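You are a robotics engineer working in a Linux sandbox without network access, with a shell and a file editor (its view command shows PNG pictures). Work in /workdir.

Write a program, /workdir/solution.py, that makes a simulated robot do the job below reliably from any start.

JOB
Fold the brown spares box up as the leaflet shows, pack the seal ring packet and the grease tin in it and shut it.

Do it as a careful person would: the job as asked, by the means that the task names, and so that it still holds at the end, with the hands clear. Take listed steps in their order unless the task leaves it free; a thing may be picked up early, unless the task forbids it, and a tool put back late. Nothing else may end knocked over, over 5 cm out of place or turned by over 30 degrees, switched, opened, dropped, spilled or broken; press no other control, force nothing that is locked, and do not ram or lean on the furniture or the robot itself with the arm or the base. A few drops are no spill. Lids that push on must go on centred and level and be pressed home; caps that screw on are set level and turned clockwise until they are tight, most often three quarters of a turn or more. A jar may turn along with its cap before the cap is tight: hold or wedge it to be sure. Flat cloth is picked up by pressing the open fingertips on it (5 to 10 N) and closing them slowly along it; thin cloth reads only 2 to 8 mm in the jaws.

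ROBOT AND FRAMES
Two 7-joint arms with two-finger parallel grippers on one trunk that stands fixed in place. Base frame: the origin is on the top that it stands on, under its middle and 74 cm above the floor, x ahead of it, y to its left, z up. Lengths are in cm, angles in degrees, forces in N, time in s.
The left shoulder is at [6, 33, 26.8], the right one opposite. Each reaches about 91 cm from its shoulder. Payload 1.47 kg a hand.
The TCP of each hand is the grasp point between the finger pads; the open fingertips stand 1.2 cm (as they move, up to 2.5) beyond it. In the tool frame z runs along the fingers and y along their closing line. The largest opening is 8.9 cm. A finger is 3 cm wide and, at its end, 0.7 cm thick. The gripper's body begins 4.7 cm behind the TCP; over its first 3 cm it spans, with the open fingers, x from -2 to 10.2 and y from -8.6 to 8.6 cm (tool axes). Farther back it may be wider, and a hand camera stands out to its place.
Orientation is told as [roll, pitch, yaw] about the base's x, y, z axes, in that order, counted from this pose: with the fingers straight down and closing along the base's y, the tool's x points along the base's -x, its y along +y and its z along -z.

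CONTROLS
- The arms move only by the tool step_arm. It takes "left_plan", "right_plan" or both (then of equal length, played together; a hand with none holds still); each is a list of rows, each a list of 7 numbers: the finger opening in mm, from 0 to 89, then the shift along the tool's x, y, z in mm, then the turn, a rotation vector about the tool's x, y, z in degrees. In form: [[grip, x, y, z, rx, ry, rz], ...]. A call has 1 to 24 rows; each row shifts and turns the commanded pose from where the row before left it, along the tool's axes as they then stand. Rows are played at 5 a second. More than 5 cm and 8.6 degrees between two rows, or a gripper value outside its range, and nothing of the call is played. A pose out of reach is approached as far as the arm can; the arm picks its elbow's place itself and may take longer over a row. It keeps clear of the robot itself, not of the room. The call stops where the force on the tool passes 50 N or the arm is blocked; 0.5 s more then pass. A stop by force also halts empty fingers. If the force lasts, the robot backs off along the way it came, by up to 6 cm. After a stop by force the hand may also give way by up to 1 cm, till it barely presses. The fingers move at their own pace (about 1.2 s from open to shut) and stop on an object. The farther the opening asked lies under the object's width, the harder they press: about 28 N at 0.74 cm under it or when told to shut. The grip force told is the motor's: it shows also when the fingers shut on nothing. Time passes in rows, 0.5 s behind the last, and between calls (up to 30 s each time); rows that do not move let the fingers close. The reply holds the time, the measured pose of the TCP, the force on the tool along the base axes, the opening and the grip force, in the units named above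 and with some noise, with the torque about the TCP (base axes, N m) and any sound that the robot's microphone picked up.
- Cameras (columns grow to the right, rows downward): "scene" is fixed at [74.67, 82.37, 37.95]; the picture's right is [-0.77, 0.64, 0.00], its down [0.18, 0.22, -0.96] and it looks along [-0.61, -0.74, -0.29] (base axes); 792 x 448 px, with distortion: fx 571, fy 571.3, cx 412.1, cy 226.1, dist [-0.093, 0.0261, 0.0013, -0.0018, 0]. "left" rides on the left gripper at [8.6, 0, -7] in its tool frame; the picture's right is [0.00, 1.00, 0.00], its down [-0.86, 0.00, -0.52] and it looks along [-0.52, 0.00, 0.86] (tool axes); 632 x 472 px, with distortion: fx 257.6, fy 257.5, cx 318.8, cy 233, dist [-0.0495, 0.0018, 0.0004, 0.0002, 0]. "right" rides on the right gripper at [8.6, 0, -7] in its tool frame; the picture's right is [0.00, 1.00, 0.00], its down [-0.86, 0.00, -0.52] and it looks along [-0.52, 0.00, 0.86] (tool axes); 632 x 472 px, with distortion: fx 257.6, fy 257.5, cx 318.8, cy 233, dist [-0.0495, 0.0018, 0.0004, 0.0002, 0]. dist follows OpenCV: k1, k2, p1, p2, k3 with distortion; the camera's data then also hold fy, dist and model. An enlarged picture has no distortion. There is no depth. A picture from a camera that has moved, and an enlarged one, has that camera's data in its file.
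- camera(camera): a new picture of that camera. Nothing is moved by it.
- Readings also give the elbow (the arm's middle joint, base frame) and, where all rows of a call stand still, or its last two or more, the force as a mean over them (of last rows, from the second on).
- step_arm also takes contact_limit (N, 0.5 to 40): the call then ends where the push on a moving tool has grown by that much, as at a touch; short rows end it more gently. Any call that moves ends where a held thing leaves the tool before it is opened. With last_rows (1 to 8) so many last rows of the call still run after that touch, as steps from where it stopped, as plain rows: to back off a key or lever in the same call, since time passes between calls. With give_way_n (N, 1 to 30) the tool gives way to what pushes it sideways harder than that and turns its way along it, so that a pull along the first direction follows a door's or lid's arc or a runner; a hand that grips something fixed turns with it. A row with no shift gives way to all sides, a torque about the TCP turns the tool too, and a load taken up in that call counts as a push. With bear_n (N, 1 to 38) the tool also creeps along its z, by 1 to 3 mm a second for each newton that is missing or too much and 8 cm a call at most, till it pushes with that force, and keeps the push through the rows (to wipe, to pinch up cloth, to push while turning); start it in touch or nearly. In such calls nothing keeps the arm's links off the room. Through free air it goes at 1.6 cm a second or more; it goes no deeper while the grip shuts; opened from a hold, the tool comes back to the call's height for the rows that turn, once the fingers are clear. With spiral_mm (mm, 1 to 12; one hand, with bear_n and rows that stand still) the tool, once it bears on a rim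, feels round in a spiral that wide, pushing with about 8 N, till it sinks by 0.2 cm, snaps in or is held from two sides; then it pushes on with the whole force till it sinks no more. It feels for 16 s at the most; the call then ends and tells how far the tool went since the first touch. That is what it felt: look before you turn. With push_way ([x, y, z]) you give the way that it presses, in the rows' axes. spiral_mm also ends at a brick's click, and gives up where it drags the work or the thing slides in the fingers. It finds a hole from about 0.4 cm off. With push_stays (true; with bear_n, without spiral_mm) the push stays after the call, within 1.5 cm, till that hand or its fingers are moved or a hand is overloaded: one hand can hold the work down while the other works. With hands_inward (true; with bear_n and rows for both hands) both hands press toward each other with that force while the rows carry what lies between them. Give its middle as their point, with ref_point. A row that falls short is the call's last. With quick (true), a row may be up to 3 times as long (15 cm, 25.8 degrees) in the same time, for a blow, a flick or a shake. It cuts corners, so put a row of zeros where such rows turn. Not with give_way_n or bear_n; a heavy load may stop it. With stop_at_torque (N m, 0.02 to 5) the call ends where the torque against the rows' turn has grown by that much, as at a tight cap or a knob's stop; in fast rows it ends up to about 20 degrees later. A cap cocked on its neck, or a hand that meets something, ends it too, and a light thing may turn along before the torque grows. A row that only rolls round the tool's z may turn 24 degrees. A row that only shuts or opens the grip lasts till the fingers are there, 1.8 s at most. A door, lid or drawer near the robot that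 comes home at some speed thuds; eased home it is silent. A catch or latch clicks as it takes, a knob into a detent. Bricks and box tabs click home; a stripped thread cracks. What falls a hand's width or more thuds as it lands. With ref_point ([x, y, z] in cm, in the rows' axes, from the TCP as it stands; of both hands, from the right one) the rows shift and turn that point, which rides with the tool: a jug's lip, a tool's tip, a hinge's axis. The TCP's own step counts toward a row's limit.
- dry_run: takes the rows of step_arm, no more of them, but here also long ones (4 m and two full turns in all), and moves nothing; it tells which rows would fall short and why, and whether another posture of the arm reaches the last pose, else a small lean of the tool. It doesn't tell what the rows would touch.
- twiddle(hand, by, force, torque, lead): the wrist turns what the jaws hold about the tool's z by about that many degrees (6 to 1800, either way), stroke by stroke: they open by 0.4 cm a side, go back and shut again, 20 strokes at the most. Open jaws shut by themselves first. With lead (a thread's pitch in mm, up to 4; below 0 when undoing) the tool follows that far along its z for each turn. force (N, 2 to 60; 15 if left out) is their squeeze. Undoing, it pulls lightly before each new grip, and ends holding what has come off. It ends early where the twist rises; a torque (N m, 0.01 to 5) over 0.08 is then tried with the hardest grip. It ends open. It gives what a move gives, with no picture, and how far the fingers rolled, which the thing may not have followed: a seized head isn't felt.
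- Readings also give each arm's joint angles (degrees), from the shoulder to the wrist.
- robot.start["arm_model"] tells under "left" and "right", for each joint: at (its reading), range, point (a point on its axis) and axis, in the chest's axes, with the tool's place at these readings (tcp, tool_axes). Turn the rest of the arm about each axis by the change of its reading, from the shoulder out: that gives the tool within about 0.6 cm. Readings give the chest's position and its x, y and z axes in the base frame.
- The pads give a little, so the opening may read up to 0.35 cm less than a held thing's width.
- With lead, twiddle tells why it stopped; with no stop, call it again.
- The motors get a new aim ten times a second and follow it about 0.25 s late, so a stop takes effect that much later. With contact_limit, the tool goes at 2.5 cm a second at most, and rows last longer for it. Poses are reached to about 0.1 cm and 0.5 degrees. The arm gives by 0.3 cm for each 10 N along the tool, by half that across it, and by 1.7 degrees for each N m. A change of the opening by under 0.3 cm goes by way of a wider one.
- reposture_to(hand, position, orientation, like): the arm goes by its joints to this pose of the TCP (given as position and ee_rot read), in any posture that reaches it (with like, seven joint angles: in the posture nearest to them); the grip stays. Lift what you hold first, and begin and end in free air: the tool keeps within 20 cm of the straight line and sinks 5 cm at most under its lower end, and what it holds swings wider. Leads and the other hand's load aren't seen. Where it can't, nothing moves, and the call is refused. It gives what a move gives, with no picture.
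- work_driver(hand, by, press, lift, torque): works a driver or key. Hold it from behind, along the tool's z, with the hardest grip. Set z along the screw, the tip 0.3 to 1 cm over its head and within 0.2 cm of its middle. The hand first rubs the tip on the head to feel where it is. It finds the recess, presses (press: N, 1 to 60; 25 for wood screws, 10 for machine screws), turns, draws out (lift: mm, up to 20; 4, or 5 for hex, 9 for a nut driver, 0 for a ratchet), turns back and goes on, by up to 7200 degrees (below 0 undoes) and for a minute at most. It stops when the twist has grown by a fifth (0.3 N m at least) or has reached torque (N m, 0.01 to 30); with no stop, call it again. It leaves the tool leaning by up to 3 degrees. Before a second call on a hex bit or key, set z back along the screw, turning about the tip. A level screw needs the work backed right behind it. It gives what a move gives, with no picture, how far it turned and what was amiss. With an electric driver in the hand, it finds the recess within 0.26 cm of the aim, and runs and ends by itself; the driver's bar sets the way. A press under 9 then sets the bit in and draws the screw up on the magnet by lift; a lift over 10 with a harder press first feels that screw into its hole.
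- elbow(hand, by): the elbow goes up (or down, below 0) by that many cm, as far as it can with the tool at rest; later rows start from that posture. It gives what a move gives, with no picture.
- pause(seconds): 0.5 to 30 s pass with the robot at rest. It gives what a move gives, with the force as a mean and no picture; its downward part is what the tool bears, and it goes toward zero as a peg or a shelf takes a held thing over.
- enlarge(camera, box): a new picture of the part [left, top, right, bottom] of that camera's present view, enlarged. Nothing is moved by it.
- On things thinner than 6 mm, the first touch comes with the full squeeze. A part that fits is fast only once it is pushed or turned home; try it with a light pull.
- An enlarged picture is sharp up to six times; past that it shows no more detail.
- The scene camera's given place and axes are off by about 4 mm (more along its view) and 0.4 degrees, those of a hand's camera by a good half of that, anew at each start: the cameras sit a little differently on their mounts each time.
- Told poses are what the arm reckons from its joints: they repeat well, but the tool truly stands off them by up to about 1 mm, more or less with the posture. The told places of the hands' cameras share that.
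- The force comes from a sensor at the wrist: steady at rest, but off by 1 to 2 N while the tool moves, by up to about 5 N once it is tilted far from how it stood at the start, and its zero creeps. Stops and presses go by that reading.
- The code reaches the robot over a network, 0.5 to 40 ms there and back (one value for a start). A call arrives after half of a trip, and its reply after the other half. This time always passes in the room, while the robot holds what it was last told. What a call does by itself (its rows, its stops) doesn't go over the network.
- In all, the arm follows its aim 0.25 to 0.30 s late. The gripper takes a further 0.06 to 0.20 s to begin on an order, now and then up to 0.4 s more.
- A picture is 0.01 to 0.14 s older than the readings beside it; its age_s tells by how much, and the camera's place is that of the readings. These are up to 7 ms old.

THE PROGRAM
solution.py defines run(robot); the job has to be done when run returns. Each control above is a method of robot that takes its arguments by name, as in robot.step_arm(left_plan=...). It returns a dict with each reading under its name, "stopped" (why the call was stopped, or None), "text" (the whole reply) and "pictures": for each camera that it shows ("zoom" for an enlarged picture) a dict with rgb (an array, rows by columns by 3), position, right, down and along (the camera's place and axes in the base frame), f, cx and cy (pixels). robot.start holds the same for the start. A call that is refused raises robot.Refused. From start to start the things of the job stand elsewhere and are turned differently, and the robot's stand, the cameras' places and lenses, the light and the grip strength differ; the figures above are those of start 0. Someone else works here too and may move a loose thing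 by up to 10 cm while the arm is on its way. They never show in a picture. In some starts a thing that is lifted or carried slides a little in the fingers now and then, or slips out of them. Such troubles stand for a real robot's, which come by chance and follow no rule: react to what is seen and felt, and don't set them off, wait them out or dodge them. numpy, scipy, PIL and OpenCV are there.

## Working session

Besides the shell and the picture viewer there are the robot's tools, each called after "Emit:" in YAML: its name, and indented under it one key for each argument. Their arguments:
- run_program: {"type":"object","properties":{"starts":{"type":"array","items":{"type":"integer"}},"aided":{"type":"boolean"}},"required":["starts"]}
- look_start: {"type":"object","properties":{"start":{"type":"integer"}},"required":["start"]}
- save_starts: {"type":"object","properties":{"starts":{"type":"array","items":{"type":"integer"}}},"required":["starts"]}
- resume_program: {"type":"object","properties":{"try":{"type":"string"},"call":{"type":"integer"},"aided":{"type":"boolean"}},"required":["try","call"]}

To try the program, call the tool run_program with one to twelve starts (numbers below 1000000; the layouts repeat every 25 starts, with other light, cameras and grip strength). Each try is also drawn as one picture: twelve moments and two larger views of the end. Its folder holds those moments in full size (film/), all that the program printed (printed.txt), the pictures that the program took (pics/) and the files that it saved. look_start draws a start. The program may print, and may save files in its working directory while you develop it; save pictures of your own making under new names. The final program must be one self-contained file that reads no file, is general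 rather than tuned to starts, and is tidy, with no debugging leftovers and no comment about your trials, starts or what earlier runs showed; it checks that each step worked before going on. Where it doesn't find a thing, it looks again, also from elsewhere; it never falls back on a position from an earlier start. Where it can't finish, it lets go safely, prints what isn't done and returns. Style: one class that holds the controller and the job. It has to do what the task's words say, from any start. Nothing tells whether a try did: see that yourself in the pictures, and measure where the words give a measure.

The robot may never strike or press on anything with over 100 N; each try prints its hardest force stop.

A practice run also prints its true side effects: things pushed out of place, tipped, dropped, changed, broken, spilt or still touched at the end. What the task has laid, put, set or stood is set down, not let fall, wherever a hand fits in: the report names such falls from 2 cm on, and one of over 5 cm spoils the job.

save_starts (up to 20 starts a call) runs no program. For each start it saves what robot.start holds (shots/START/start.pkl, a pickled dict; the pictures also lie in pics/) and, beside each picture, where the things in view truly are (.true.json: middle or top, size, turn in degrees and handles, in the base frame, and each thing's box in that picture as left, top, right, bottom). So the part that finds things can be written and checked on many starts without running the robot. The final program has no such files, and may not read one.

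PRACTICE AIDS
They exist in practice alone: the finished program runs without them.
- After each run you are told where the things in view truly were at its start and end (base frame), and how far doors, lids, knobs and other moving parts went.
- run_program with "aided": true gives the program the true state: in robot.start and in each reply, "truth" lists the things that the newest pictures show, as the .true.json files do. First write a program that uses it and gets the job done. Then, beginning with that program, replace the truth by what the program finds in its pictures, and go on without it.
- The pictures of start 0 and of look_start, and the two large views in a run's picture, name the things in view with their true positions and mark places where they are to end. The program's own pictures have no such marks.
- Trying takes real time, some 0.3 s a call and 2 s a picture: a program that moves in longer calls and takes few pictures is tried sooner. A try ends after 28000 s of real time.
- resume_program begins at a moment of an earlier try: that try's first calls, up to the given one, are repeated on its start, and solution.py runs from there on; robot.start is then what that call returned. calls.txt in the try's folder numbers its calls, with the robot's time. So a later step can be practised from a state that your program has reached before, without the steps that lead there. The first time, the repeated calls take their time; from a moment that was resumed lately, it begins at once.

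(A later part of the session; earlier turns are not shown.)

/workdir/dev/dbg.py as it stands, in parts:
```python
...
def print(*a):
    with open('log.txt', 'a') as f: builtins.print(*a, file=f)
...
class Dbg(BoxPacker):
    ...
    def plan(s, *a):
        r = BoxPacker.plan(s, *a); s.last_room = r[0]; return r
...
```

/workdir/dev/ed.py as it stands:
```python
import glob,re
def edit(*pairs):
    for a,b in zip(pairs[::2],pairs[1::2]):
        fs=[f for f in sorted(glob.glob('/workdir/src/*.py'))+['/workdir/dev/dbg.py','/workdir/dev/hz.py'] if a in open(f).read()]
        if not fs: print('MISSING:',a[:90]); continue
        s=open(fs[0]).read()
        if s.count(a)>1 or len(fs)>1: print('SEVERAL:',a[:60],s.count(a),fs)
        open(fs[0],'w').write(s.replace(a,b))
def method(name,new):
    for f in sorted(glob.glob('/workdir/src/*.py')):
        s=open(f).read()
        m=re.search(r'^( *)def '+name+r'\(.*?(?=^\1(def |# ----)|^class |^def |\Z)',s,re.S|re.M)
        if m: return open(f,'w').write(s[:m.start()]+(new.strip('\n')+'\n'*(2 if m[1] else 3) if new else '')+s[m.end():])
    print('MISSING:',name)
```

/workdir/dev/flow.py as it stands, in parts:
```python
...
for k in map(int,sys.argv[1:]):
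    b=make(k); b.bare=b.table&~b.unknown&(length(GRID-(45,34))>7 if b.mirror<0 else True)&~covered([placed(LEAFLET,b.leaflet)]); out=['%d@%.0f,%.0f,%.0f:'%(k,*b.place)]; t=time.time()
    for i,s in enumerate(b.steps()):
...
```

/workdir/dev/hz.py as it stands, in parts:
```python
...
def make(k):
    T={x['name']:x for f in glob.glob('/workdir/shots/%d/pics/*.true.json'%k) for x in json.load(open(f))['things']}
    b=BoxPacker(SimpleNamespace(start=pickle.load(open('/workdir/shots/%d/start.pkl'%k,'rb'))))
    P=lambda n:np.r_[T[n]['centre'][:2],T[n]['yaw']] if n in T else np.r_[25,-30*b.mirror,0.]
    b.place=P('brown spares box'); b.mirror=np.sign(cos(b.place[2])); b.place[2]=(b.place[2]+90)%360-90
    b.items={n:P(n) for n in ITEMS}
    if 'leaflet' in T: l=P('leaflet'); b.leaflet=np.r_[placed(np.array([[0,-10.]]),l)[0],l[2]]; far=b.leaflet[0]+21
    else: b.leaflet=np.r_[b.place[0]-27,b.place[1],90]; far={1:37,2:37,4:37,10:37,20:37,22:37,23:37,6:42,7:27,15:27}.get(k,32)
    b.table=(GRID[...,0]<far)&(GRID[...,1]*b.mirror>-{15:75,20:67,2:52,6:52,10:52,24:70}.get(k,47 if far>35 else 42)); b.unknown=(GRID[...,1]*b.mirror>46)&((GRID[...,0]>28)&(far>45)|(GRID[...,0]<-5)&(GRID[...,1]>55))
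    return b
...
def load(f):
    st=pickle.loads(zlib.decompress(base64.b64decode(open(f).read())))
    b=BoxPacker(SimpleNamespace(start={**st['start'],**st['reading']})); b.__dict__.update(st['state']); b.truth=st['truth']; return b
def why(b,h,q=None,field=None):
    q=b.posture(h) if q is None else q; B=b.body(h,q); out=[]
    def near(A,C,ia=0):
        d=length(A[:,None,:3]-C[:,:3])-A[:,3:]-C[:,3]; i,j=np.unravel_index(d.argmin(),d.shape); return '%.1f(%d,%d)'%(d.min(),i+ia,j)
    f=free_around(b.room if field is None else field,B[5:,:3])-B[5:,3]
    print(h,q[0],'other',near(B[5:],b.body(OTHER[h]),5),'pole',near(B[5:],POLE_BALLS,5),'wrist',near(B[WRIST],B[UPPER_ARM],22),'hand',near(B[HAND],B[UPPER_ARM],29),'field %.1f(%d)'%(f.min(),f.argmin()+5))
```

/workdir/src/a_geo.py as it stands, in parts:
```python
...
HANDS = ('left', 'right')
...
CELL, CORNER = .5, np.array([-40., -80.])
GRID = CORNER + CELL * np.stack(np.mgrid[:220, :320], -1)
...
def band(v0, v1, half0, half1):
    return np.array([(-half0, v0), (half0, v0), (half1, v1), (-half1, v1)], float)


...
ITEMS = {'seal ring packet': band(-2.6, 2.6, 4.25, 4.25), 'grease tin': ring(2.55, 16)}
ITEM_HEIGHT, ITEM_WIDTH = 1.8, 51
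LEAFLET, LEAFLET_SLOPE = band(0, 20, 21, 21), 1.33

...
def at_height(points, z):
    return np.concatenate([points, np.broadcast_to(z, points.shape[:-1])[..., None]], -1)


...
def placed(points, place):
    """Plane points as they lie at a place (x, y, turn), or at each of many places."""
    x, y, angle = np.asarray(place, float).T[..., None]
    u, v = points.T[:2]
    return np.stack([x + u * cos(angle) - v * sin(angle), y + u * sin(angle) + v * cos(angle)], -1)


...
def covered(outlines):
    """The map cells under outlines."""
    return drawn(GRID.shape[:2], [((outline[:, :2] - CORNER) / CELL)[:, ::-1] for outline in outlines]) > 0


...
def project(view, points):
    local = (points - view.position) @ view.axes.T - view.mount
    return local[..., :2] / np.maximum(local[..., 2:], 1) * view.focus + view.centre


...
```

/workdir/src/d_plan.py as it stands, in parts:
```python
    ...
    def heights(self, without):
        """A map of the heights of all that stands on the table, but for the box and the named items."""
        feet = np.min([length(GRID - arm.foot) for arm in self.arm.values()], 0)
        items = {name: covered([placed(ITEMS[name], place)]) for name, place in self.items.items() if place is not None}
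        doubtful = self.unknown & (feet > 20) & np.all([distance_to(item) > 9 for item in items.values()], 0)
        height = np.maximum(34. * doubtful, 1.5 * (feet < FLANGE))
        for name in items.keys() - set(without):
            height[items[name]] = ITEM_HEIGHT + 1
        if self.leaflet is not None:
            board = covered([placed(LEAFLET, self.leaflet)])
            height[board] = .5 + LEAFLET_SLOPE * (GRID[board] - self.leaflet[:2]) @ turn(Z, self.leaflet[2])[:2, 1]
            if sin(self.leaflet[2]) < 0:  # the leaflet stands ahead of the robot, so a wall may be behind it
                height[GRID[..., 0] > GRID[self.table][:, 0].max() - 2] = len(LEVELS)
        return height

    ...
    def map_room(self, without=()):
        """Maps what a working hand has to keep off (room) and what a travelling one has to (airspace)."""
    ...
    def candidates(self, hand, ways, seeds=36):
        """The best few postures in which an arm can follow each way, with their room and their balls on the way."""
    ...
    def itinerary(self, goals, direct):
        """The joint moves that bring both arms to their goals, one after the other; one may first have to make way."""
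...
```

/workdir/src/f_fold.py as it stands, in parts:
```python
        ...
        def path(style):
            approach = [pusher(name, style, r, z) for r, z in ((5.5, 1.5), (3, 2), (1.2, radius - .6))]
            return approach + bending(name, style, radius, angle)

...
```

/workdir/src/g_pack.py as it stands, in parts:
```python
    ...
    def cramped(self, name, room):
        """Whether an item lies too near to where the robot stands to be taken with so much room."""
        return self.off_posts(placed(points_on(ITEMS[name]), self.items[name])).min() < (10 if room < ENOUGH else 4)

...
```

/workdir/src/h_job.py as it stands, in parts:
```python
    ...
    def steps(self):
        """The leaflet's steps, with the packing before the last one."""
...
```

```bash
cd /workdir; for p in "11 183" "11 198" "11 349" "11 350" "11 361" "13 338" "13 339" "13 374" "17 105" "17 502" "9 139" "9 140"; do set -- $p; echo -n "$p: "; awk -v n=$2 '$1>=n-3 && $1<=n+1 {printf "%s:%.1f:%s ", $1,$2-t,substr($4,1,4)} {t=$2}' runs/065_start$1/calls.txt; echo; done; grep -h "STOP" runs/065_start11/log.txt | cut -c1-250; grep -h "BUMP 338\|BUMP 183" runs/065_start1[13]/log.txt | sed 's/  */ /g'
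```

```text
11 183: 180:1.5:step 181:2.0:step 182:3.5:repo 183:2.5:repo 184:1.8:repo 
11 198: 195:4.4:repo 196:1.7:repo 197:0.7:repo 198:2.1:repo 199:2.2:repo 
11 349: 346:2.8:repo 347:1.2:repo 348:1.6:repo 349:2.0:repo 350:6.1:repo 
11 350: 347:1.2:repo 348:1.6:repo 349:2.0:repo 350:6.1:repo 351:0.9:repo 
11 361: 358:0.7:repo 359:2.7:repo 360:1.6:repo 361:3.4:repo 362:1.1:repo 
13 338: 335:2.2:step 336:5.2:repo 337:1.3:repo 338:3.1:repo 339:1.2:repo 
13 339: 336:5.2:repo 337:1.3:repo 338:3.1:repo 339:1.2:repo 340:0.0:came 
13 374: 371:2.6:repo 372:0.8:repo 373:2.8:repo 374:3.2:repo 375:0.7:repo 
17 105: 102:3.2:step 103:2.7:repo 104:0.7:repo 105:2.9:repo 106:1.7:repo 
17 502: 499:2.7:step 500:2.3:step 501:2.0:repo 502:2.2:repo 503:4.8:repo 
9 139: 136:0.1:came 137:3.3:step 138:2.2:repo 139:2.6:repo 140:2.5:repo 
9 140: 137:3.3:step 138:2.2:repo 139:2.6:repo 140:2.5:repo 141:1.5:repo 
   STOP 134 step_arm stopped in row 10 (right hand): the held thing left the tool; the commanded pose is now the measured one l[ 0.3  0.3 -0.7]z33.8 r[ 2.1 -1.  -0.2]z10.7
   STOP 198 reposture_to stopped (left hand): the force on the tool passed its limit at 50 N (the readings are from after the stop); th l[2.5 2.1 1.5]z27.7 r[0.1 0.1 0.1]z10.7
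   STOP 349 reposture_to stopped (right hand): the force on the tool passed its limit at 63 N (the readings are from after the stop); t l[ 0.8  1.1 -0.8]z10.5 r[ 0.2 -1.3  4.1]z26.6
 BUMP 183 leaflet [ 0.3 -0.1 0. 0. ] reposture_to right [ 136.1 42.9 -125.7 140.9 -126.2 -46.4 -97.4] [ 141.2 50.8 -140. 148.7 -36.1 43.7 -96.8]
 BUMP 338 leaflet [-4.9 -4.7 0. -3.6] reposture_to right [ 25.9 -42.6 -8.6 151.2 -130.5 -21.4 -127.5] [ 36.9 -26.9 -17.1 139. -20.1 69.1 -121.6]
```

```bash
cd /workdir; cat > /tmp/lf.py <<'EOF'
import sys; sys.path.insert(0,'/workdir/dev')
from hz import *
ims=[]
for k in (9,13):
    b=make(k); s=pickle.load(open(f'/workdir/shots/{k}/start.pkl','rb'))['pictures']['scene']
    im=s['rgb'][...,::-1].copy(); K=np.array([[s['f'],0,s['cx']],[0,s['fy'],s['cy']],[0,0,1]]); im=cv2.undistort(im,K,np.array(s['dist'],float))
    v=SimpleNamespace(position=np.array(s['position']),mount=0,axes=np.array([s['right'],s['down'],s['along']]),focus=np.array([s['f'],s['fy']]),centre=np.array([s['cx'],s['cy']]))
    P=project(v,at_height(placed(LEAFLET,b.leaflet),LEAFLET[:,1]*LEAFLET_SLOPE)); cv2.polylines(im,[P.astype(np.int32)],True,(0,0,255),1); ims.append(im)
cv2.imwrite('/tmp/a.png',np.hstack(ims))
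EOF
python3 /tmp/lf.py
```

```text
(no output)
```

View /tmp/a.png

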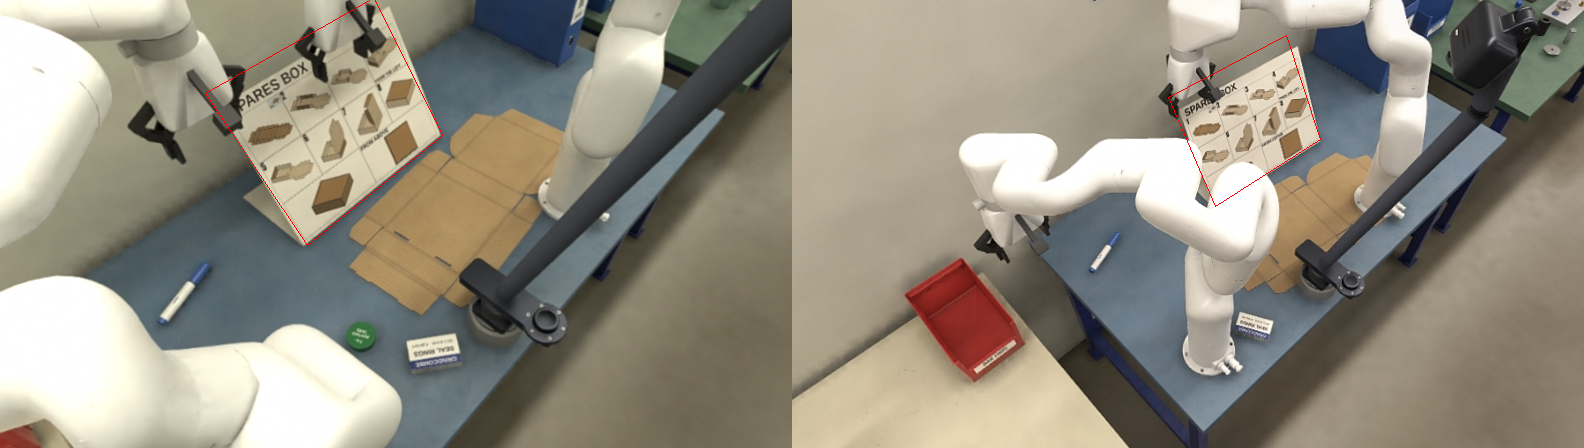

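```bash
cd /workdir; cat > /tmp/lf.py <<'EOF'
import sys; sys.path.insert(0,'/workdir/dev')
from hz import *
ims=[]
for k in (9,13,5):
    b=make(k); s=pickle.load(open(f'/workdir/shots/{k}/start.pkl','rb'))['pictures']['scene']
    im=s['rgb'][...,::-1].copy(); K=np.array([[s['f'],0,s['cx']],[0,s['fy'],s['cy']],[0,0,1]]); im=cv2.undistort(im,K,np.array(s['dist'],float))
    v=SimpleNamespace(position=np.array(s['position']),mount=0,axes=np.array([s['right'],s['down'],s['along']]),focus=np.array([s['f'],s['fy']]),centre=np.array([s['cx'],s['cy']]))
    L=band(.35,14.4,21,21)
    P=project(v,at_height(placed(L,b.leaflet),np.array([0,0,26.5,26.5]))); c=P.mean(0)
    M=np.array([[1.6,0,280-1.6*c[0]],[0,1.6,250-1.6*c[1]]]); im=cv2.warpAffine(im,M,(560,500)); P=P*1.6+M[:,2]
    cv2.polylines(im,[P.astype(np.int32)],True,(0,0,255),1); ims.append(im)
cv2.imwrite('/tmp/a.png',np.hstack(ims))
EOF
python3 /tmp/lf.py
```

```text
(no output)
```

View /tmp/a.png

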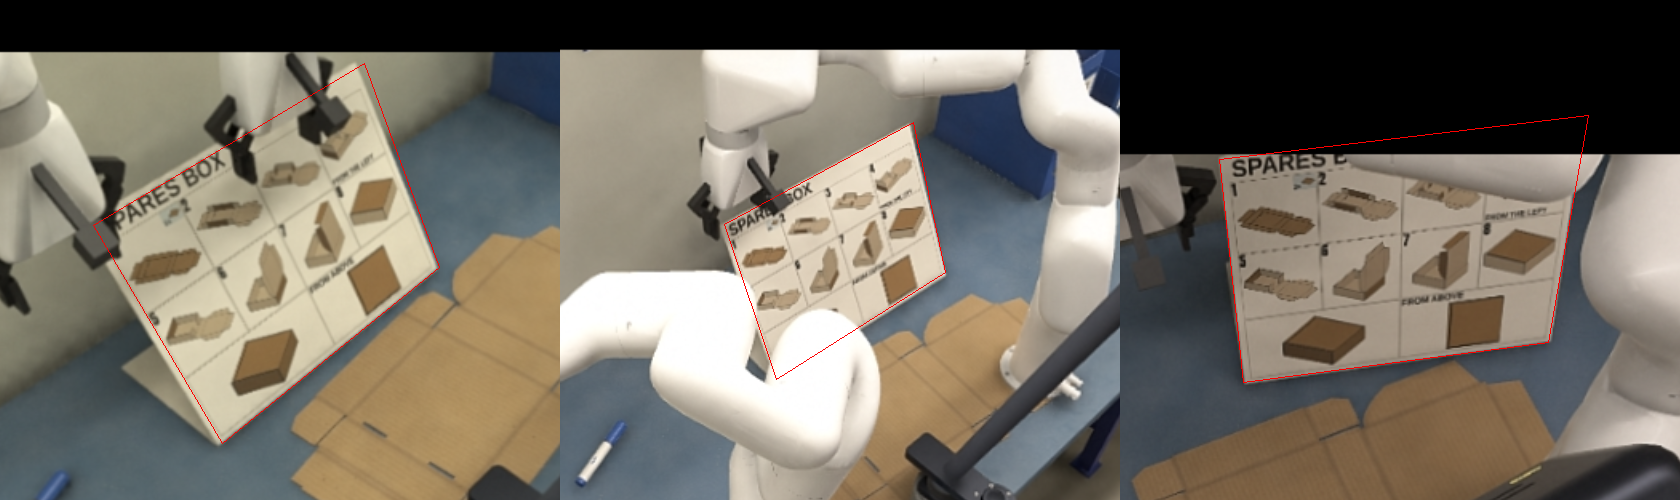

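```bash
cd /workdir; python3 - <<'EOF'
exec(open('dev/ed.py').read())
edit("LEAFLET, LEAFLET_SLOPE = band(0, 20, 21, 21), 1.33","LEAFLET, LEAFLET_FOOT, LEAFLET_SLOPE = band(0, 14.5, 21, 21), band(0, 19.5, 21, 21), 1.88",
"""            board = covered([placed(LEAFLET, self.leaflet)])
""","""            board = covered([placed(LEAFLET, self.leaflet)])
            height[covered([placed(LEAFLET_FOOT, self.leaflet)])] = 1
""",
"np.array([[0,-10.]])","np.array([[0,-9.6]])")
EOF
python3 dev/bump.py 065_start11 065_start13 065_start17 065_start9 | sed 's/  */ /g' | cut -c1-130 | grep -v "off \[-[23]\|off \[ -3"; sed -i 's/placed(LEAFLET,b.leaflet)/placed(LEAFLET_FOOT,b.leaflet)/' dev/flow.py; (python3 dev/flow.py 5 13 17 16 > /tmp/f1 &  python3 dev/flow.py 9 18 11 24 > /tmp/f2; wait); cut -c1-300 /tmp/f1 /tmp/f2
```

```text
start11 183 [ 0.3 -0.1] off [0.2 0.4 1. ] True r min -0.2 at 12/40 ball 38 [ 47.3 -11.6 26.9] ends 4.2 7.4 dq [ 5 8 -14 8 90 90 1]
start11 198 [0.7 0. ] off [0.5 0.3 1. ] True l min 0.8 at 35/40 ball 39 [49.9 12.2 26.6] ends 7.5 0.8 dq [ 59 -2 -31 -6 39 -54 -23
start11 349 [-5.5 3.9] off [1.2 0.5 0. ] True r min -1.2 at 40/40 ball 39 [50.1 -4.2 27. ] ends 7.1 -1.2 dq [ 22 24 -25 3 -43 -56 
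start11 350 [0.9 0.9] off [1.2 0.5 0. ] True r min -1.2 at 0/40 ball 39 [50.1 -4.2 27. ] ends -1.2 8.8 dq [ 69 -37 -25 -8 14 102 2
start11 361 [-0.2 3.2] off [1.2 0.5 0. ] True l min 2.8 at 34/40 ball 38 [46.3 4.6 28.3] ends 6.6 3.5 dq [ 7 -31 33 13 142 -47 52]
start11 363 [0.3 0.2] off [1.2 0.5 0. ] True l min 3.0 at 0/40 ball 38 [44.5 10.1 24.5] ends 3.0 23.9 dq [-50 11 72 -37 111 19 4]
start11 445 [ 1.1 -0.5] off [-0.4 8.9 -7. ] False l min 7.0 at 39/40 ball 32 [29.1 3.6 11.4] ends 10.2 7.0 dq [ 10 -2 -15 4 -10 11
start13 338 [-4.9 -4.7] off [-0. -0.1 1. ] True r min -0.7 at 34/40 ball 38 [ 47.7 -23.9 27.4] ends 12.6 2.1 dq [ 11 16 -9 -12 110
start13 339 [ 1. -0.5] off [-0. -0.1 1. ] True r min 2.1 at 0/40 ball 38 [ 41.9 -23.1 23.5] ends 2.1 15.0 dq [ 7 -8 1 -6 20 23 -21
start13 773 [ 0.9 -0.5] off [ 0.5 -1.7 -20. ] False l min 41.5 at 0/40 ball 23 [28.7 22.4 58.4] ends 41.5 41.5 dq [0 0 0 0 0 0 0] 
start17 105 [1.2 0.4] off [-0. 0.7 0. ] True l min -1.2 at 15/40 ball 38 [48. -3.5 22.2] ends 3.0 17.4 dq [ 17 12 -2 1 93 -106 105
start17 502 [0.6 0.1] off [ 1.2 1.6 -3. ] True r min 5.3 at 39/40 ball 39 [ 44. -32.9 32.5] ends 15.9 5.6 dq [ -8 -37 -14 21 50 76
start9 139 [ 0.4 -0.2] off [-0.1 0.5 -1. ] True r min -2.0 at 20/40 ball 34 [46.6 -9.4 16.3] ends 1.5 -1.5 dq [ 79 -36 -81 32 98 -
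start9 140 [ 0.5 -0.2] off [-0.1 0.5 -1. ] True r min -2.0 at 1/40 ball 34 [ 46.9 -22.2 17.5] ends -1.5 12.2 dq [ 75 -25 -80 4 48 
start9 268 [0.9 0. ] off [ 0.8 -0.2 1. ] False l min 2.5 at 0/40 ball 32 [35.6 10.3 7.1] ends 2.5 5.6 dq [-23 -4 26 -2 0 13 4] r m
5@16,-2,185: [22,0,162;2.0] R S s E e B b Q F L [22,9,174;2.8] K [23,9,162;2.8] W G1.3 g [24,9,174;2.8] f0.0 {s2.0} p t h 42s
13@16,-7,173: [20,3,168;0.7] R S s E1.1 e B [21,3,174;2.8] b Q [22,3,174;2.8] F L [24,9,168;2.8] K [19,9,168;2.8] W [23,9,156;2.8] G g1.1 [24,15,180;2.7] f1.1 {s2.2} p t h 61s
17@17,-10,180: <g2.2>(23,36) [19,0,168;2.2] R S s E1.3 e B b Q [23,6,174;2.8] F L K [20,9,168;2.8] W [24,12,162;2.8] G g1.4 [22,6,186;2.8] f1.1 p t h1.3 52s
16@20,-8,175: R S s <s2.8>(24,33) <g2.8>(46,22) [23,-3,180;2.8] E e B b Q F L [24,6,180;2.8] K [24,6,156;2.8] W [24,9,174;2.8] G g [22,9,180;2.8] f p t h 41s
9@21,-12,186: <s1.0>(32,40) <g2.8>(20,42) [21,6,186;1.5] R S s E1.5 e B b Q [24,6,180;2.8] F L K [23,9,162;2.5] W G1.1 g1.4 [24,12,180;2.8] f p t h1.5 38s
18@15,-12,183: [15,-12,150;0.7] R-0.2 S <g2.8>(29,42) [23,6,168;-0.2] s [23,6,150;2.8] E [19,6,174;2.8] e B [22,-3,162;2.5] b Q [23,6,168;2.8] F L [24,9,168;2.8] K [18,9,168;2.5] W G1.0 [24,6,168;1.9] g [22,9,174;2.8] f0.7 {s1.2} p t [22,9,174;2.8] h 85s
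11@17,-8,183: {s2.4} {s2.7} {s2.8} <s2.8> {g2.7} {g2.8} <g1.3>(31,41) [19,9,180;-0.1] R S s <s1.9>(47,20) [22,0,174;1.6] E [22,6,174;2.5] e [19,6,180;1.6] B b1.0 Q [24,9,168;2.1] F1.3 L K [20,9,168;2.8] W1.5 G g [23,6,180;2.2] f0.1 p-9.0 t [24,18,180;1.3] h 84s
24@8,17,180: ILL R0.6 ILL S0.7 ILL s1.1 ILL E-9.0 ILL e-9.0 ILL B-0.3 ILL b-9.0 Q1.1 ILL F-9.0 [15,9,174;1.6] L ILL K0.3 W G1.1 [14,9,180;1.6] g1.1 [13,12,180;2.0] f-0.5 {s2.8} {s2.8} p-9.0 t0.2 [16,15,180;0.6] h-0.1 40s
```

```bash
cd /workdir; f(){ bash dev/l $1 v | awk -v a="$2" '$0~a{c++} c>='$3'{print}' | cut -c1-150 | sed 's/^ *\. //' | head -$4; }; f 065_start7 "ROLL THE FRONT" 1 27; f 065_start11 "ROLL THE FRONT" 1 50; bash dev/l 065_start7 | grep "^  #" | tail -8 | cut -c1-150
```

```text
ROLL THE FRONT WALL OVER
  room 1.8 [(r, (5, 0, 15)), (l)]
341 l[0.1 0.1 0.4] g32.0 [-0.1 0.1 -0.4]
342 l[-0.1 0.2 0.2] g2.9 fS=90 [-0.1 0.2 -0.4]
343 l[-0.2 0.1 0.3] r[-0.2 0.2 -0.1] g2.9 BW=-5 fS=85 B=5 [-0.1 0.1 -0.4]
344 l[-0.1 2.8 0.3] r[-0.1 -2.6 -0.2] [0. 0.3 -0.4]
345 l[0.3 5.4 -0.2] r[-0.4 -5.2 -0.5] [0. 0.5 -0.4]
346 l[-0.3 1.7 2.2] r[0.3 -1.3 -0.2] g2.9 FW=85 WT=7 IW=6 BW=0 fS=90 fFE=89 nS=79 nFE=88 B=0 [-0.1 0.2 -0.4]
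347 l[-2.6 4.5 0.9] r[5.5 -1.3 10.1] FW=91 WT=35 IW=55 fFE=98 nFE=95 [-0.3 0.5 -2.1]
348 l[-0.2 0. 0.3] r[3.4 -0.9 10.9] g36.0 WT=37 fFE=90 [-0.4 0.5 -2.1]
349 l[-0.5 -0.2 0.5] r[3.1 -0.1 10.7] IW=52 [-0.4 0.5 -2.1]
350 l[-0.7 0.3 4.7] r[3.1 0. 10.4] [-0.4 0.5 -2.1]
351 l[-2. 1.4 13.4] r[3.1 -0.1 10.3] [-0.4 0.5 -2.1]
352 l[-2.1 1.4 13.4] r[3.1 0. 10.3] [-0.4 0.5 -2.1]
353 l[0.3 1.1 13.4] r[3.1 0.1 10.3] WT=39 [-0.4 0.5 -2.1]
354 l[0.5 1. 13.3] r[0.5 2.5 3.1] g60.5 FW=79 WT=46 IW=57 fS=84 fFE=88 nS=82 nFE=88 [-0.4 0.5 -2.1]
355 l[0.1 1.1 13.4] r[-1.4 4. 5.2] g56.5 FW=83 WT=36 IW=82 nS=85 [-0.4 0.5 -2.1]
356 l[0.3 -0.1 13.] r[0.3 4.8 3.8] g48.2 WT=34 IW=90 [-0.4 0.4 -2.1]
357 l[0.2 -0.9 12.9] r[2. 2.6 2.4] g40.0 FW=85 WT=36 IW=96 fS=87 [-0.4 0.4 -2.1]
358 l[0.4 -1.2 12.6] r[1.2 2.1 2.] g35.6 FW=88 WT=43 IW=102 nS=88 [-0.4 0.4 -2.1]
359 l[0.1 -1.3 13.] r[-1.1 1.8 1.3] g35.6 IW=115 [-0.4 0.4 -2.1]
360 l[-0.1 -1.1 12.8] r[-0.7 4.2 -0.9] g21.2 FW=90 IW=124 nFE=90 [-0.4 0.4 -2.1]
361 l[-1.1 -3.8 12.1] r[0.4 7.5 -0.3] g10.1 WT=57 BW=-3 L=3 fFE=90 [-0.3 0.3 -2.1]
362 l[-1.3 -3.6 12.2] r[0.8 7.2 0.] g9.7 IW=121 [-0.2 0.3 -1.6]
  #372 t624 [25.1 -3.6 4.] err [0.1 -0.2 -0.] FW=52/52 WT=52/31 IW=47/70 nFE=90/83
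ROLL THE FRONT WALL OVER
  room 1.8 [(r, (5, 0, 15)), (l)]
ROLL THE FRONT WALL OVER
  room 2.3 [(l, (5, 0, 15)), (r)]
603 r[0.1 0.1 -0.2] g32.3 [0.1 -0.1 -0.3]
604 r[0. 0.2 -0.2] g2.8 fS=90 [-0. -0.1 0.3]
605 l[0.1 -0. -0.4] r[-0.2 0. -0.7] g2.8 BW=-5 fS=85 B=5 [-0. -0.2 0.3]
606 l[-0.1 -0.1 -0.1] [-0. -0.2 0.3]
607 l[-0.7 -8.2 0.9] r[1.1 7.4 -0.5] [-0. -0.6 0.3]
608 l[-0.6 -3.3 0.6] r[0.9 4.1 -0.4] [-0. -0.4 0.3]
609 l[-0.8 -8. 1.2] r[0.6 7.4 -0.5] [-0. -0.6 0.3]
610 l[-0.7 -3.4 0.7] r[0.8 4.1 -0.5] [-0. -0.4 0.3]
611 l[-1.3 -6.2 1.4] r[0.7 6.2 -0.3] [-0. -0.5 0.3]
612 l[-0.2 -1.1 0.6] r[0.1 1.2 -0.3] g2.8 FW=84 WT=7 IW=6 BW=0 fS=90 fFE=89 B=0 [-0. -0.2 0.3]
613 l[3.2 0.1 5.3] r[-2.7 1.3 -0.7] FW=90 WT=79 IW=11 nFE=97 [-0.3 -0.4 1.5]
614 l[2.6 0.5 5.4] r[-0.1 -0.1 0.] g36.8 [-0.3 -0.3 1.5]
615 l[2. 0.5 5.2] r[-0.2 -0.1 -0.7] [-0.3 -0.3 1.5]
616 l[2. 0.7 5.] r[-0.2 0.7 3.6] [-0.3 -0.3 1.5]
617 l[2.1 0.6 5.2] r[-0.6 1.9 12.9] [-0.3 -0.3 1.5]
618 l[1.8 0.8 5.1] r[-2.5 0.6 13.4] [-0.3 -0.3 1.5]
619 l[2. 0.8 5.] r[-1. 2.5 16.5] [-0.3 -0.3 1.5]
620 l[1.9 0.7 4.9] r[-0.1 0.6 13.2] [-0.3 -0.3 1.5]
621 l[1.9 0.8 5.] r[-0.3 1. 16.] [-0.3 -0.3 1.5]
622 l[0.1 1. 2.5] r[-0.1 0.9 16.] g60.1 FW=87 WT=84 IW=8 nFE=90 [-0.3 -0.3 1.5]
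623 l[-1.4 1.2 6.3] r[-0.1 1. 16.1] g55.6 WT=92 IW=20 [-0.3 -0.3 1.5]
624 l[-1.4 1.9 5.7] r[-0.1 0.8 15.9] g46.8 WT=90 IW=31 [-0.3 -0.3 1.5]
625 l[-0.9 2.3 3.9] r[-0.2 0.6 16.] g39.6 IW=39 [-0.3 -0.3 1.5]
626 l[0.2 1.6 3.3] r[-0.2 0.6 15.9] g34.9 WT=97 IW=46 [-0.3 -0.3 1.5]
627 l[1.2 2.3 3.2] r[-0.1 0.8 16.1] g34.9 FW=89 IW=59 [-0.3 -0.3 1.5]
628 l[-0.8 5.8 0.3] r[-0. -1.8 15.6] g24.8 WT=93 IW=69 [-0.4 -0.1 2.1]
629 l[-0.1 6.6 4.1] r[-0.9 -3.3 14.9] g17.6 WT=76 IW=94 [-0.4 0. 2.1]
630 l[-1.4 4.1 6.] r[-0.6 -3.5 14.8] g14.0 WT=71 IW=103 [-0.4 0. 2.1]
Trying to roll the front wall over: the front wall is not doubled up.
  #641 t1096 [21.4 6. 174.1] err [0.4 0.1 -1.3] FW=92/90 WT=60/70 IW=15/107 fS=94/90 fFE=84/90 nS=86/90 s[1.5 -5.]
LOCK THE FRONT WALL
  room 3.0 [(r, 180), (l)]
650 r[0.1 -0. 0.] [-0.4 -0.1 1.3]
651 r[-0.3 0.9 5.1] [-0.4 -0.1 1.3]
652 r[-1.2 1.8 10.3] [-0.4 -0.1 1.3]
653 r[-1.3 2.2 11.9] [-0.4 -0.1 1.3]
654 r[-1. 2.4 13.8] BW=-2 [-0.4 -0.1 1.3]
655 r[-1. 2.3 13.7] [-0.4 -0.1 1.3]
656 r[-1.4 1.6 15.2] [-0.4 -0.1 1.3]
657 r[-0.2 0. -0.1] BW=-0 [-0.4 -0.2 1.3]
658 r[-0.2 -0.1 0.] [-0.4 -0.2 1.3]
659 r[-0.8 0.3 5.1] [-0.4 -0.2 1.3]
660 r[-1.2 1.9 10.1] [-0.4 -0.2 1.3]
661 r[-0.8 2. 12.3] [-0.4 -0.2 1.3]
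662 r[-1. 2.3 13.9] BW=-2 [-0.4 -0.2 1.3]
663 r[-1. 1.7 13.9] [-0.4 -0.2 1.3]
664 r[-1.1 1.4 13.8] [-0.4 -0.2 1.3]
665 r[0.1 -0.1 0.1] BW=-0 [-0.4 -0.3 1.3]
  #229 t395 [25.9 -2.8 4.9] err [0. -0.1 -0.3] nS=74/75 nFE=84/77 g?
  #252 t430 [25.9 -2.8 4.8] err [0. -0.1 -0.4] fS=80/80 fFE=84/81
  #275 t466 [25.9 -2.8 4.8] err [0.1 -0.1 0.2] fS=74/74 fBE=96/91
  #303 t510 [25.9 -2.8 5.] err [0.1 -0.1 0.4] nBE=96/95
  #330 t553 [25.4 -2.9 5.] err [0.1 -0.1 0.4] fS=86/84 nS=84/84
  #372 t624 [25.1 -3.6 4.] err [0.1 -0.2 -0.] FW=52/52 WT=52/31 IW=47/70 nFE=90/83
  #403 t681 [25.1 -3.5 3.8] err [0.2 -0.1 0.3] FW=40/40 WT=40/31 IW=58/69 nFE=90/79
  #440 t757 [24.9 -3.4 3.1] err [0.1 -0.2 0.3] WT=78/31 IW=15/69
```

```bash
cd /workdir; sed -i 's/^    b=make(k); b.bare/    b=make(k); b.leaflet[0]+=float(os.environ.get("SH",0))*(b.mirror<0); b.bare/' dev/flow.py; export SH=4; (python3 dev/flow.py 5 13 17 > /tmp/f1 &  python3 dev/flow.py 18 11 24 > /tmp/f2; wait); cut -c1-300 /tmp/f1 /tmp/f2; grep -h "^table" runs/06[035]_start{5,9,11,13,16,17,18,24}/log.txt 2>/dev/null | cut -c1-70; bash dev/l 065_start9 | tail -22 | cut -c1-150; bash dev/l 065_start15 | tail -12 | cut -c1-150
```

```text
5@16,-2,185: [24,0,174;2.8] R S s E e B b Q F1.3 L [24,6,174;2.8] K [24,6,168;2.8] W G g [27,6,174;2.8] f {s2.8} p t [28,9,180;2.8] h 45s
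13@16,-7,173: [24,3,174;1.4] R S s E e B b Q F L K [24,9,162;2.8] W G g [24,6,180;2.8] f1.0 {s2.5} p t h1.3 32s
17@17,-10,180: <g2.1>(20,42) [24,6,180;2.6] R S s E e B b Q F L K [19,6,180;2.8] W1.4 G g [24,9,174;2.8] f p t1.4 [24,6,180;2.8] h 38s
18@15,-12,183: {s1.2} {s1.2} <s1.5>(32,40) <g2.0>(20,42) [21,6,180;1.8] R S s E1.0 e B b Q F L K [24,12,162;2.8] W G g1.1 [24,12,180;2.8] f p t h 37s
11@17,-8,183: {s2.6} <s1.8>(32,40) {g2.8} <g2.8>(22,42) [19,6,180;1.8] R S s [24,6,174;2.8] E e B [23,6,180;2.8] b Q F L K [24,6,156;2.8] W [24,9,168;2.8] G g [27,9,180;2.8] f p t h 54s
24@8,17,180: ILL R1.4 ILL S0.7 ILL s1.1 ILL E-9.0 ILL e-9.0 ILL B-0.3 ILL b-9.0 Q1.1 [18,9,168;2.8] F1.2 L [19,12,174;1.2] K W G g1.4 [18,12,174;1.9] f-0.6 {s2.8} {s2.8} p0.3 t [20,6,180;0.2] h-1.0 46s
table [ -6.5 -80. ] [62.5 47. ] leaflet [ 33.5 -24.  262. ] [array([17
table [ -6.5 -80. ] [62.5 47. ] leaflet [ 33.5 -24.5 262. ] [array([17
table [ -7. -80.] [59. 47.] leaflet [ 38.   -8.5 272. ] [array([ 3.9, 
table [ -7. -80.] [59. 47.] leaflet [ 38.  -9. 272.] [array([ 3.8, 11.
table [ -6.5 -80. ] [62.5 47. ] leaflet [ 34.  -10.5 266. ] [array([  
table [ -7. -80.] [62.5 47. ] leaflet [ 34.  -18.5 264. ] [array([ 2.6
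table [ -6.5 -80. ] [60.  46.5] leaflet [ 34.5 -23.5 266. ] [array([-0
table [ -7. -80.] [57. 47.] leaflet [ 34.5  -7.  258. ] [array([ 1.9, 
table [ -7. -80.] [57.5 47. ] leaflet [ 34.5  -7.  258. ] [array([ 1.8
MOVE THE BOX
  room 3.0 [(l), (r)]
  #654 t1132 [24.4 8.9 162.4] err [-0.3 -0. 0.4] 
  room 1.6 [(r, (28.5, 180, 0)), (l)]
  #685 t1192 [24.4 9. 162.1] err [-0.2 0. 0.2] fG=95/95
FOLD THE NEAR WING
  room 1.8 [(l, (23.5, 0, 15)), (r)]
  #711 t1240 [24.4 8.9 162.2] err [-0.2 -0. 0.3] nG=96/96
FOLD THE FLAP
  room -3.1 -> [21.5 6. 180.] 2.6 6s
MOVE THE BOX
  room 3.0 [(l), (r)]
  #731 t1277 [21.5 6.1 180.1] err [-0.2 -0.1 0.1] 
Trying to fold the flap: the arms find no way there.
  #741 t1314 [21.5 6.1 180.1] err [-0.2 -0.1 0.1] 
FOLD THE FLAP
Trying to fold the flap: the arms find no way there.
  #749 t1344 [21.5 6. 180.1] err [-0.2 -0.2 0.1] 
FOLD THE FLAP
Trying to fold the flap: the arms find no way there.
  #756 t1378 [21.6 6. 180.2] err [-0.1 -0.2 0.2] 
END t1378 real 1199 cpu 183
Trying to pack the seal ring packet: the arms find no way there.
  #631 t1077 [20.9 -6.1 -5.6] err [0.1 0.2 0.1] 
PACK THE SEAL RING PACKET
Trying to pack the seal ring packet: the arms find no way there.
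  #635 t1081 [20.9 -6.1 -5.5] err [0.1 0.2 0.3] 
PACK THE SEAL RING PACKET
Trying to pack the seal ring packet: the arms find no way there.
  #640 t1090 [21. -6.1 -5.8] err [0.3 0.2 0.] 
PACK THE SEAL RING PACKET
Trying to pack the seal ring packet: the arms find no way there.
  #645 t1099 [20.9 -6.2 -6.] err [0.1 0.1 -0.2] 
END t1099 real 896 cpu 93
```

```bash
cd /workdir; python3 - <<'EOF'
import cv2,numpy as np,glob
ims=[cv2.resize(cv2.imread(glob.glob(f'shots/{k}/pics/*scene.png')[0]),(792,448)) for k in (24,15)]
cv2.imwrite('/tmp/a.png',np.hstack(ims))
import json
for k in (24,15):
    T={x['name']:x for f in glob.glob('/workdir/shots/%d/pics/*.true.json'%k) for x in json.load(open(f))['things']}
    print([(n,x['centre'][:2],x['yaw']) for n,x in T.items() if 'now' not in x and 'centre' in x])
EOF
```

```text
[('brown spares box', [7.6, 16.8], -180.0), ('seal ring packet', [-0.6, 46.9], -115.0), ('grease tin', [22.7, 45.8], -28.0), ('leaflet', [36.7, 5.4], -90.0)]
[('brown spares box', [11.2, -15.7], 2.0), ('seal ring packet', [18.9, -43.7], 54.0), ('grease tin', [7.6, -53.0], 102.0), ('marker pen', [-25.0, -64.0], 110.0)]
```

View /tmp/a.png

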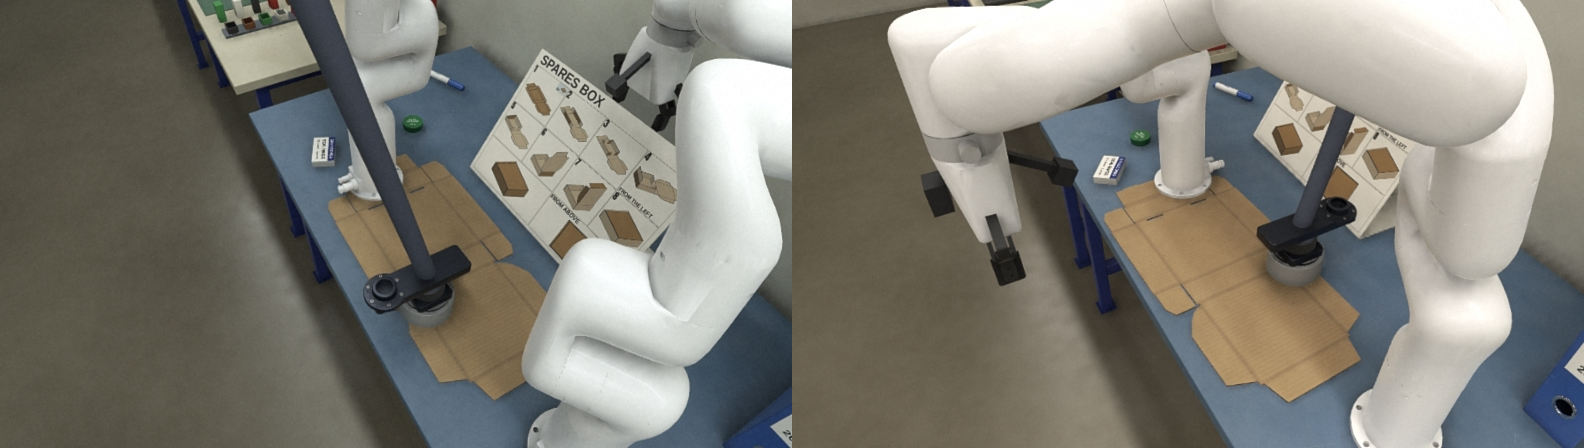

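```bash
cd /workdir; cat > /tmp/t1.py <<'EOF'
import sys; sys.path.insert(0,'/workdir/dev')
from hz import *
for f,i in ('runs/065_start9/s731.st',15),('runs/065_start15/s623.st',16):
    b=load(f); s=b.steps()[i]; b.map_room([s.item]); roles=next(s.action()); print(s.label,[len(r) for r in roles],b.items, 'unknown',[ (GRID[m].min(0),GRID[m].max(0)) for m in [(b.heights(())==34)&(GRID[...,1]*e>0) for e in (1,-1)] if m.any()])
    for h in HANDS: why(b,h,field=b.airspace)
    for k in range(3):
        r,parts=b.plan(roles); print(r,[(p.hand,p.style,round(p.room,1)) for p in parts or ()])
        if parts:
            for p in parts: why(b,p.hand,p.posture,b.airspace)
            print(len(b.itinerary([(p.hand,p.posture) for p in parts],True)))
    if s.item: print(b.cramped(s.item,r),[(h,max([p.room for p in b.candidates(h,roles[0])]+[-9])) for h in HANDS])
EOF
python3 /tmp/t1.py | sed 's/  */ /g' | cut -c1-330; sed -n 731,741p runs/065_start9/calls.txt | tr '\n' ' '
```

```text
fold the flap [24, 24] {'seal ring packet': array([35. , 40.1, 89. ]), 'grease tin': array([20., 42., 4.])} unknown [(array([-7., 42.]), array([57. , 79.5])), (array([ -7., -80.]), array([ 57. , -40.5]))]
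left [ 55.6 -29.3 -14.8 130.4 3.1 89.2 -137.1] other 13.4(25,20) pole 19.4(6,9) wrist 23.2(22,10) hand 17.7(38,4) field 7.7(15)
right [-71.6 -58.4 59.8 113.2 43.5 115.1 160.9] other 13.4(20,25) pole 5.1(13,14) wrist 18.2(22,8) hand 11.2(32,8) field 3.3(6)
2.07619902746346 [('right', [(3, 0, 0)], np.float64(2.1)), ('left', None, np.float64(3.0))]
right [ 78.4 -40.5 -59. 158.7 136.6 -54. -34.4] other 24.9(23,35) pole 23.2(6,9) wrist 7.6(28,4) hand 2.0(34,2) field 2.8(38)
left [ 46.4 1.5 14.1 118. 9.4 47.8 145. ] other -1.9(34,38) pole 18.2(6,9) wrist 25.1(22,11) hand 33.5(32,4) field 4.7(39)
0
0.9210044787413096 [('right', [(5, 0, 15)], np.float64(0.9)), ('left', None, np.float64(3.0))]
right [-31.3 -32.6 30.7 163.1 16.1 62.1 73.4] other 27.7(7,35) pole 16.4(13,17) wrist 9.3(24,6) hand 6.5(34,2) field 1.4(6)
left [ 44.6 1.5 15.9 118. 9.3 47.8 145.1] other -1.9(34,38) pole 18.0(6,9) wrist 25.1(22,11) hand 33.5(32,4) field 4.7(39)
4
1.319011413980249 [('right', [(5, 0, 0)], np.float64(2.8)), ('left', None, np.float64(1.3))]
right [ 79.9 -34.5 -63.2 154.1 139.4 -51. -40.4] other 24.6(23,35) pole 23.5(6,9) wrist 9.6(28,4) hand 4.0(34,2) field 2.8(38)
left [ -14.3 64.6 104.3 112.9 -64.4 77.5 -167.2] other -1.9(34,38) pole 18.2(6,8) wrist 21.5(24,8) hand 23.1(32,8) field 4.7(39)
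0
pack the seal ring packet [20, 8] {'seal ring packet': array([ 19.1, -43.7, 54. ]), 'grease tin': array([ 7.8, -52.9, 17. ])} unknown [(array([-40. , 40.5]), array([27. , 79.5])), (array([-40., -80.]), array([ 27. , -40.5]))]
left [ 111.8 -35.5 -65.8 112.5 -21.4 94.6 -132.1] other 18.4(35,35) pole 27.9(5,9) wrist 27.7(22,11) hand 24.0(32,4) field 3.7(8)
right [ 66.1 -52.3 -0.6 147.5 -14.8 80.2 73.7] other 18.4(35,35) pole 19.4(25,16) wrist 18.3(28,4) hand 11.9(34,4) field 2.6(12)
0.42169782593361305 [('right', array([ 2., -3., 270.]), np.float64(0.4)), ('left', None, np.float64(0.8))]
right [ -4.8 -11.4 -5.6 157.7 158.1 -42.4 -46.9] other 34.3(23,35) pole 17.1(6,8) wrist 6.2(28,3) hand 0.2(34,2) field 2.8(38)
left [ 170. -107.7 -4.3 123.1 -15.3 164.1 -23.4] other 28.1(35,35) pole 31.5(10,1) wrist 17.7(28,10) hand 6.6(38,11) field 3.5(8)
6
0.21849064576039012 [('right', array([ 2., -3., 270.]), np.float64(0.2)), ('left', None, np.float64(0.7))]
right [-14.9 -11.3 3.4 157.4 160.3 -41.8 -50. ] other 34.6(23,35) pole 18.2(6,8) wrist 6.2(28,3) hand 0.2(34,2) field 2.8(38)
left [ 36.9 -57.9 -18. 139.9 -15.3 96.4 -154.7] other 28.1(35,35) pole 17.2(6,9) wrist 18.9(28,4) hand 8.9(32,4) field 0.7(12)
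4
0.3296882426719989 [('right', array([ 2., -3., 270.]), np.float64(0.3)), ('left', None, np.float64(1.9))]
right [-12. -11.3 0.8 157.5 159.7 -42. -49.1] other 34.5(23,35) pole 17.9(6,8) wrist 6.2(28,3) hand 0.2(34,2) field 2.8(38)
left [ 21.2 -54.8 -10.1 140.5 -8.3 93.8 -165.2] other 28.1(35,35) pole 16.3(6,9) wrist 18.9(28,4) hand 8.9(32,4) field 2.1(12)
4
True [('left', np.float64(0.631439554547736)), ('right', np.float64(0.4217330233379162))]
731 1276.8 s camera 732 1279.8 s step_arm 733 1296.9 s step_arm 734 1302.7 s step_arm 735 1308.3 s step_arm 736 1309.4 s reposture_to 737 1310.9 s reposture_to 738 1311.7 s reposture_to 739 1314.2 s reposture_to 740 1314.2 s camera 741 1314.3 s camera 
```

```bash
cd /workdir; cat > /tmp/t2.py <<'EOF'
import sys; sys.path.insert(0,'/workdir/dev')
from hz import *
ims=[]
for r in sys.argv[1:]:
    sts=sorted(int(re.findall(r's(\d+)\.st',f)[0]) for f in glob.glob(f'/workdir/runs/{r}/s*.st'))
    b=load(f'runs/{r}/s{sts[0]}.st'); T=load(f'runs/{r}/s{sts[-1]}.st').truth; H=b.heights(())
    im=np.dstack([b.bare*160+b.table*60,np.minimum(H*7,255),b.unknown*120]).astype('u1')
    for n,x in T.items():
        if 'now' not in x and 'size' in x and n!='inside':
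            w,d=np.array(x['size'][:2])/2; cv2.polylines(im,[((placed(band(-d,d,w,w),np.r_[x['centre'][:2],x['yaw']])-CORNER)/CELL)[:,::-1].astype(np.int32)],True,(255,255,255))
    print(r,[(n,x['centre'][:2],x['size'][2]) for n,x in T.items() if 'now' not in x and n not in ('inside','box','leaflet',*ITEMS)])
    ims.append(np.pad(im[::-1,::-1],((2,2),(2,2),(0,0)),constant_values=255))
cv2.imwrite('/tmp/a.png',np.vstack([np.hstack(ims[i:i+4]) for i in range(0,len(ims),4)]))
EOF
python3 /tmp/t2.py 065_start{9,11,13,15,7,0,21} 063_start{18,2,20,3,5} | cut -c1-200
```

```text
065_start9 [('marker pen', [45.0, 34.0], 1.8), ('parts bin', [49.0, 71.0], 12.5), ('ring binder', [47.0, -74.0], 31.8)]
065_start11 [('marker pen', [45.0, 34.0], 1.8), ('parts bin', [49.0, 71.0], 12.5), ('ring binder', [47.0, -74.0], 31.8)]
065_start13 [('parts bin', [49.0, 71.0], 12.5), ('marker pen', [45.0, 34.0], 1.8)]
065_start15 [('ring binder', [-27.0, 44.0], 31.8)]
065_start7 [('marker pen', [-20.0, -29.0], 1.8)]
065_start0 [('marker pen', [-20.0, -29.0], 1.8)]
065_start21 [('marker pen', [-15.0, -29.0], 1.8)]
063_start18 [('marker pen', [45.0, 34.0], 1.8), ('ring binder', [47.0, -74.0], 31.8), ('parts bin', [49.0, 71.0], 12.5)]
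063_start2 [('marker pen', [-15.0, -39.0], 1.8)]
063_start20 [('marker pen', [-15.0, -54.0], 1.8)]
063_start3 [('marker pen', [-20.0, -29.0], 1.8)]
063_start5 [('marker pen', [45.0, 34.0], 1.8), ('parts bin', [49.0, 71.0], 12.5)]
```

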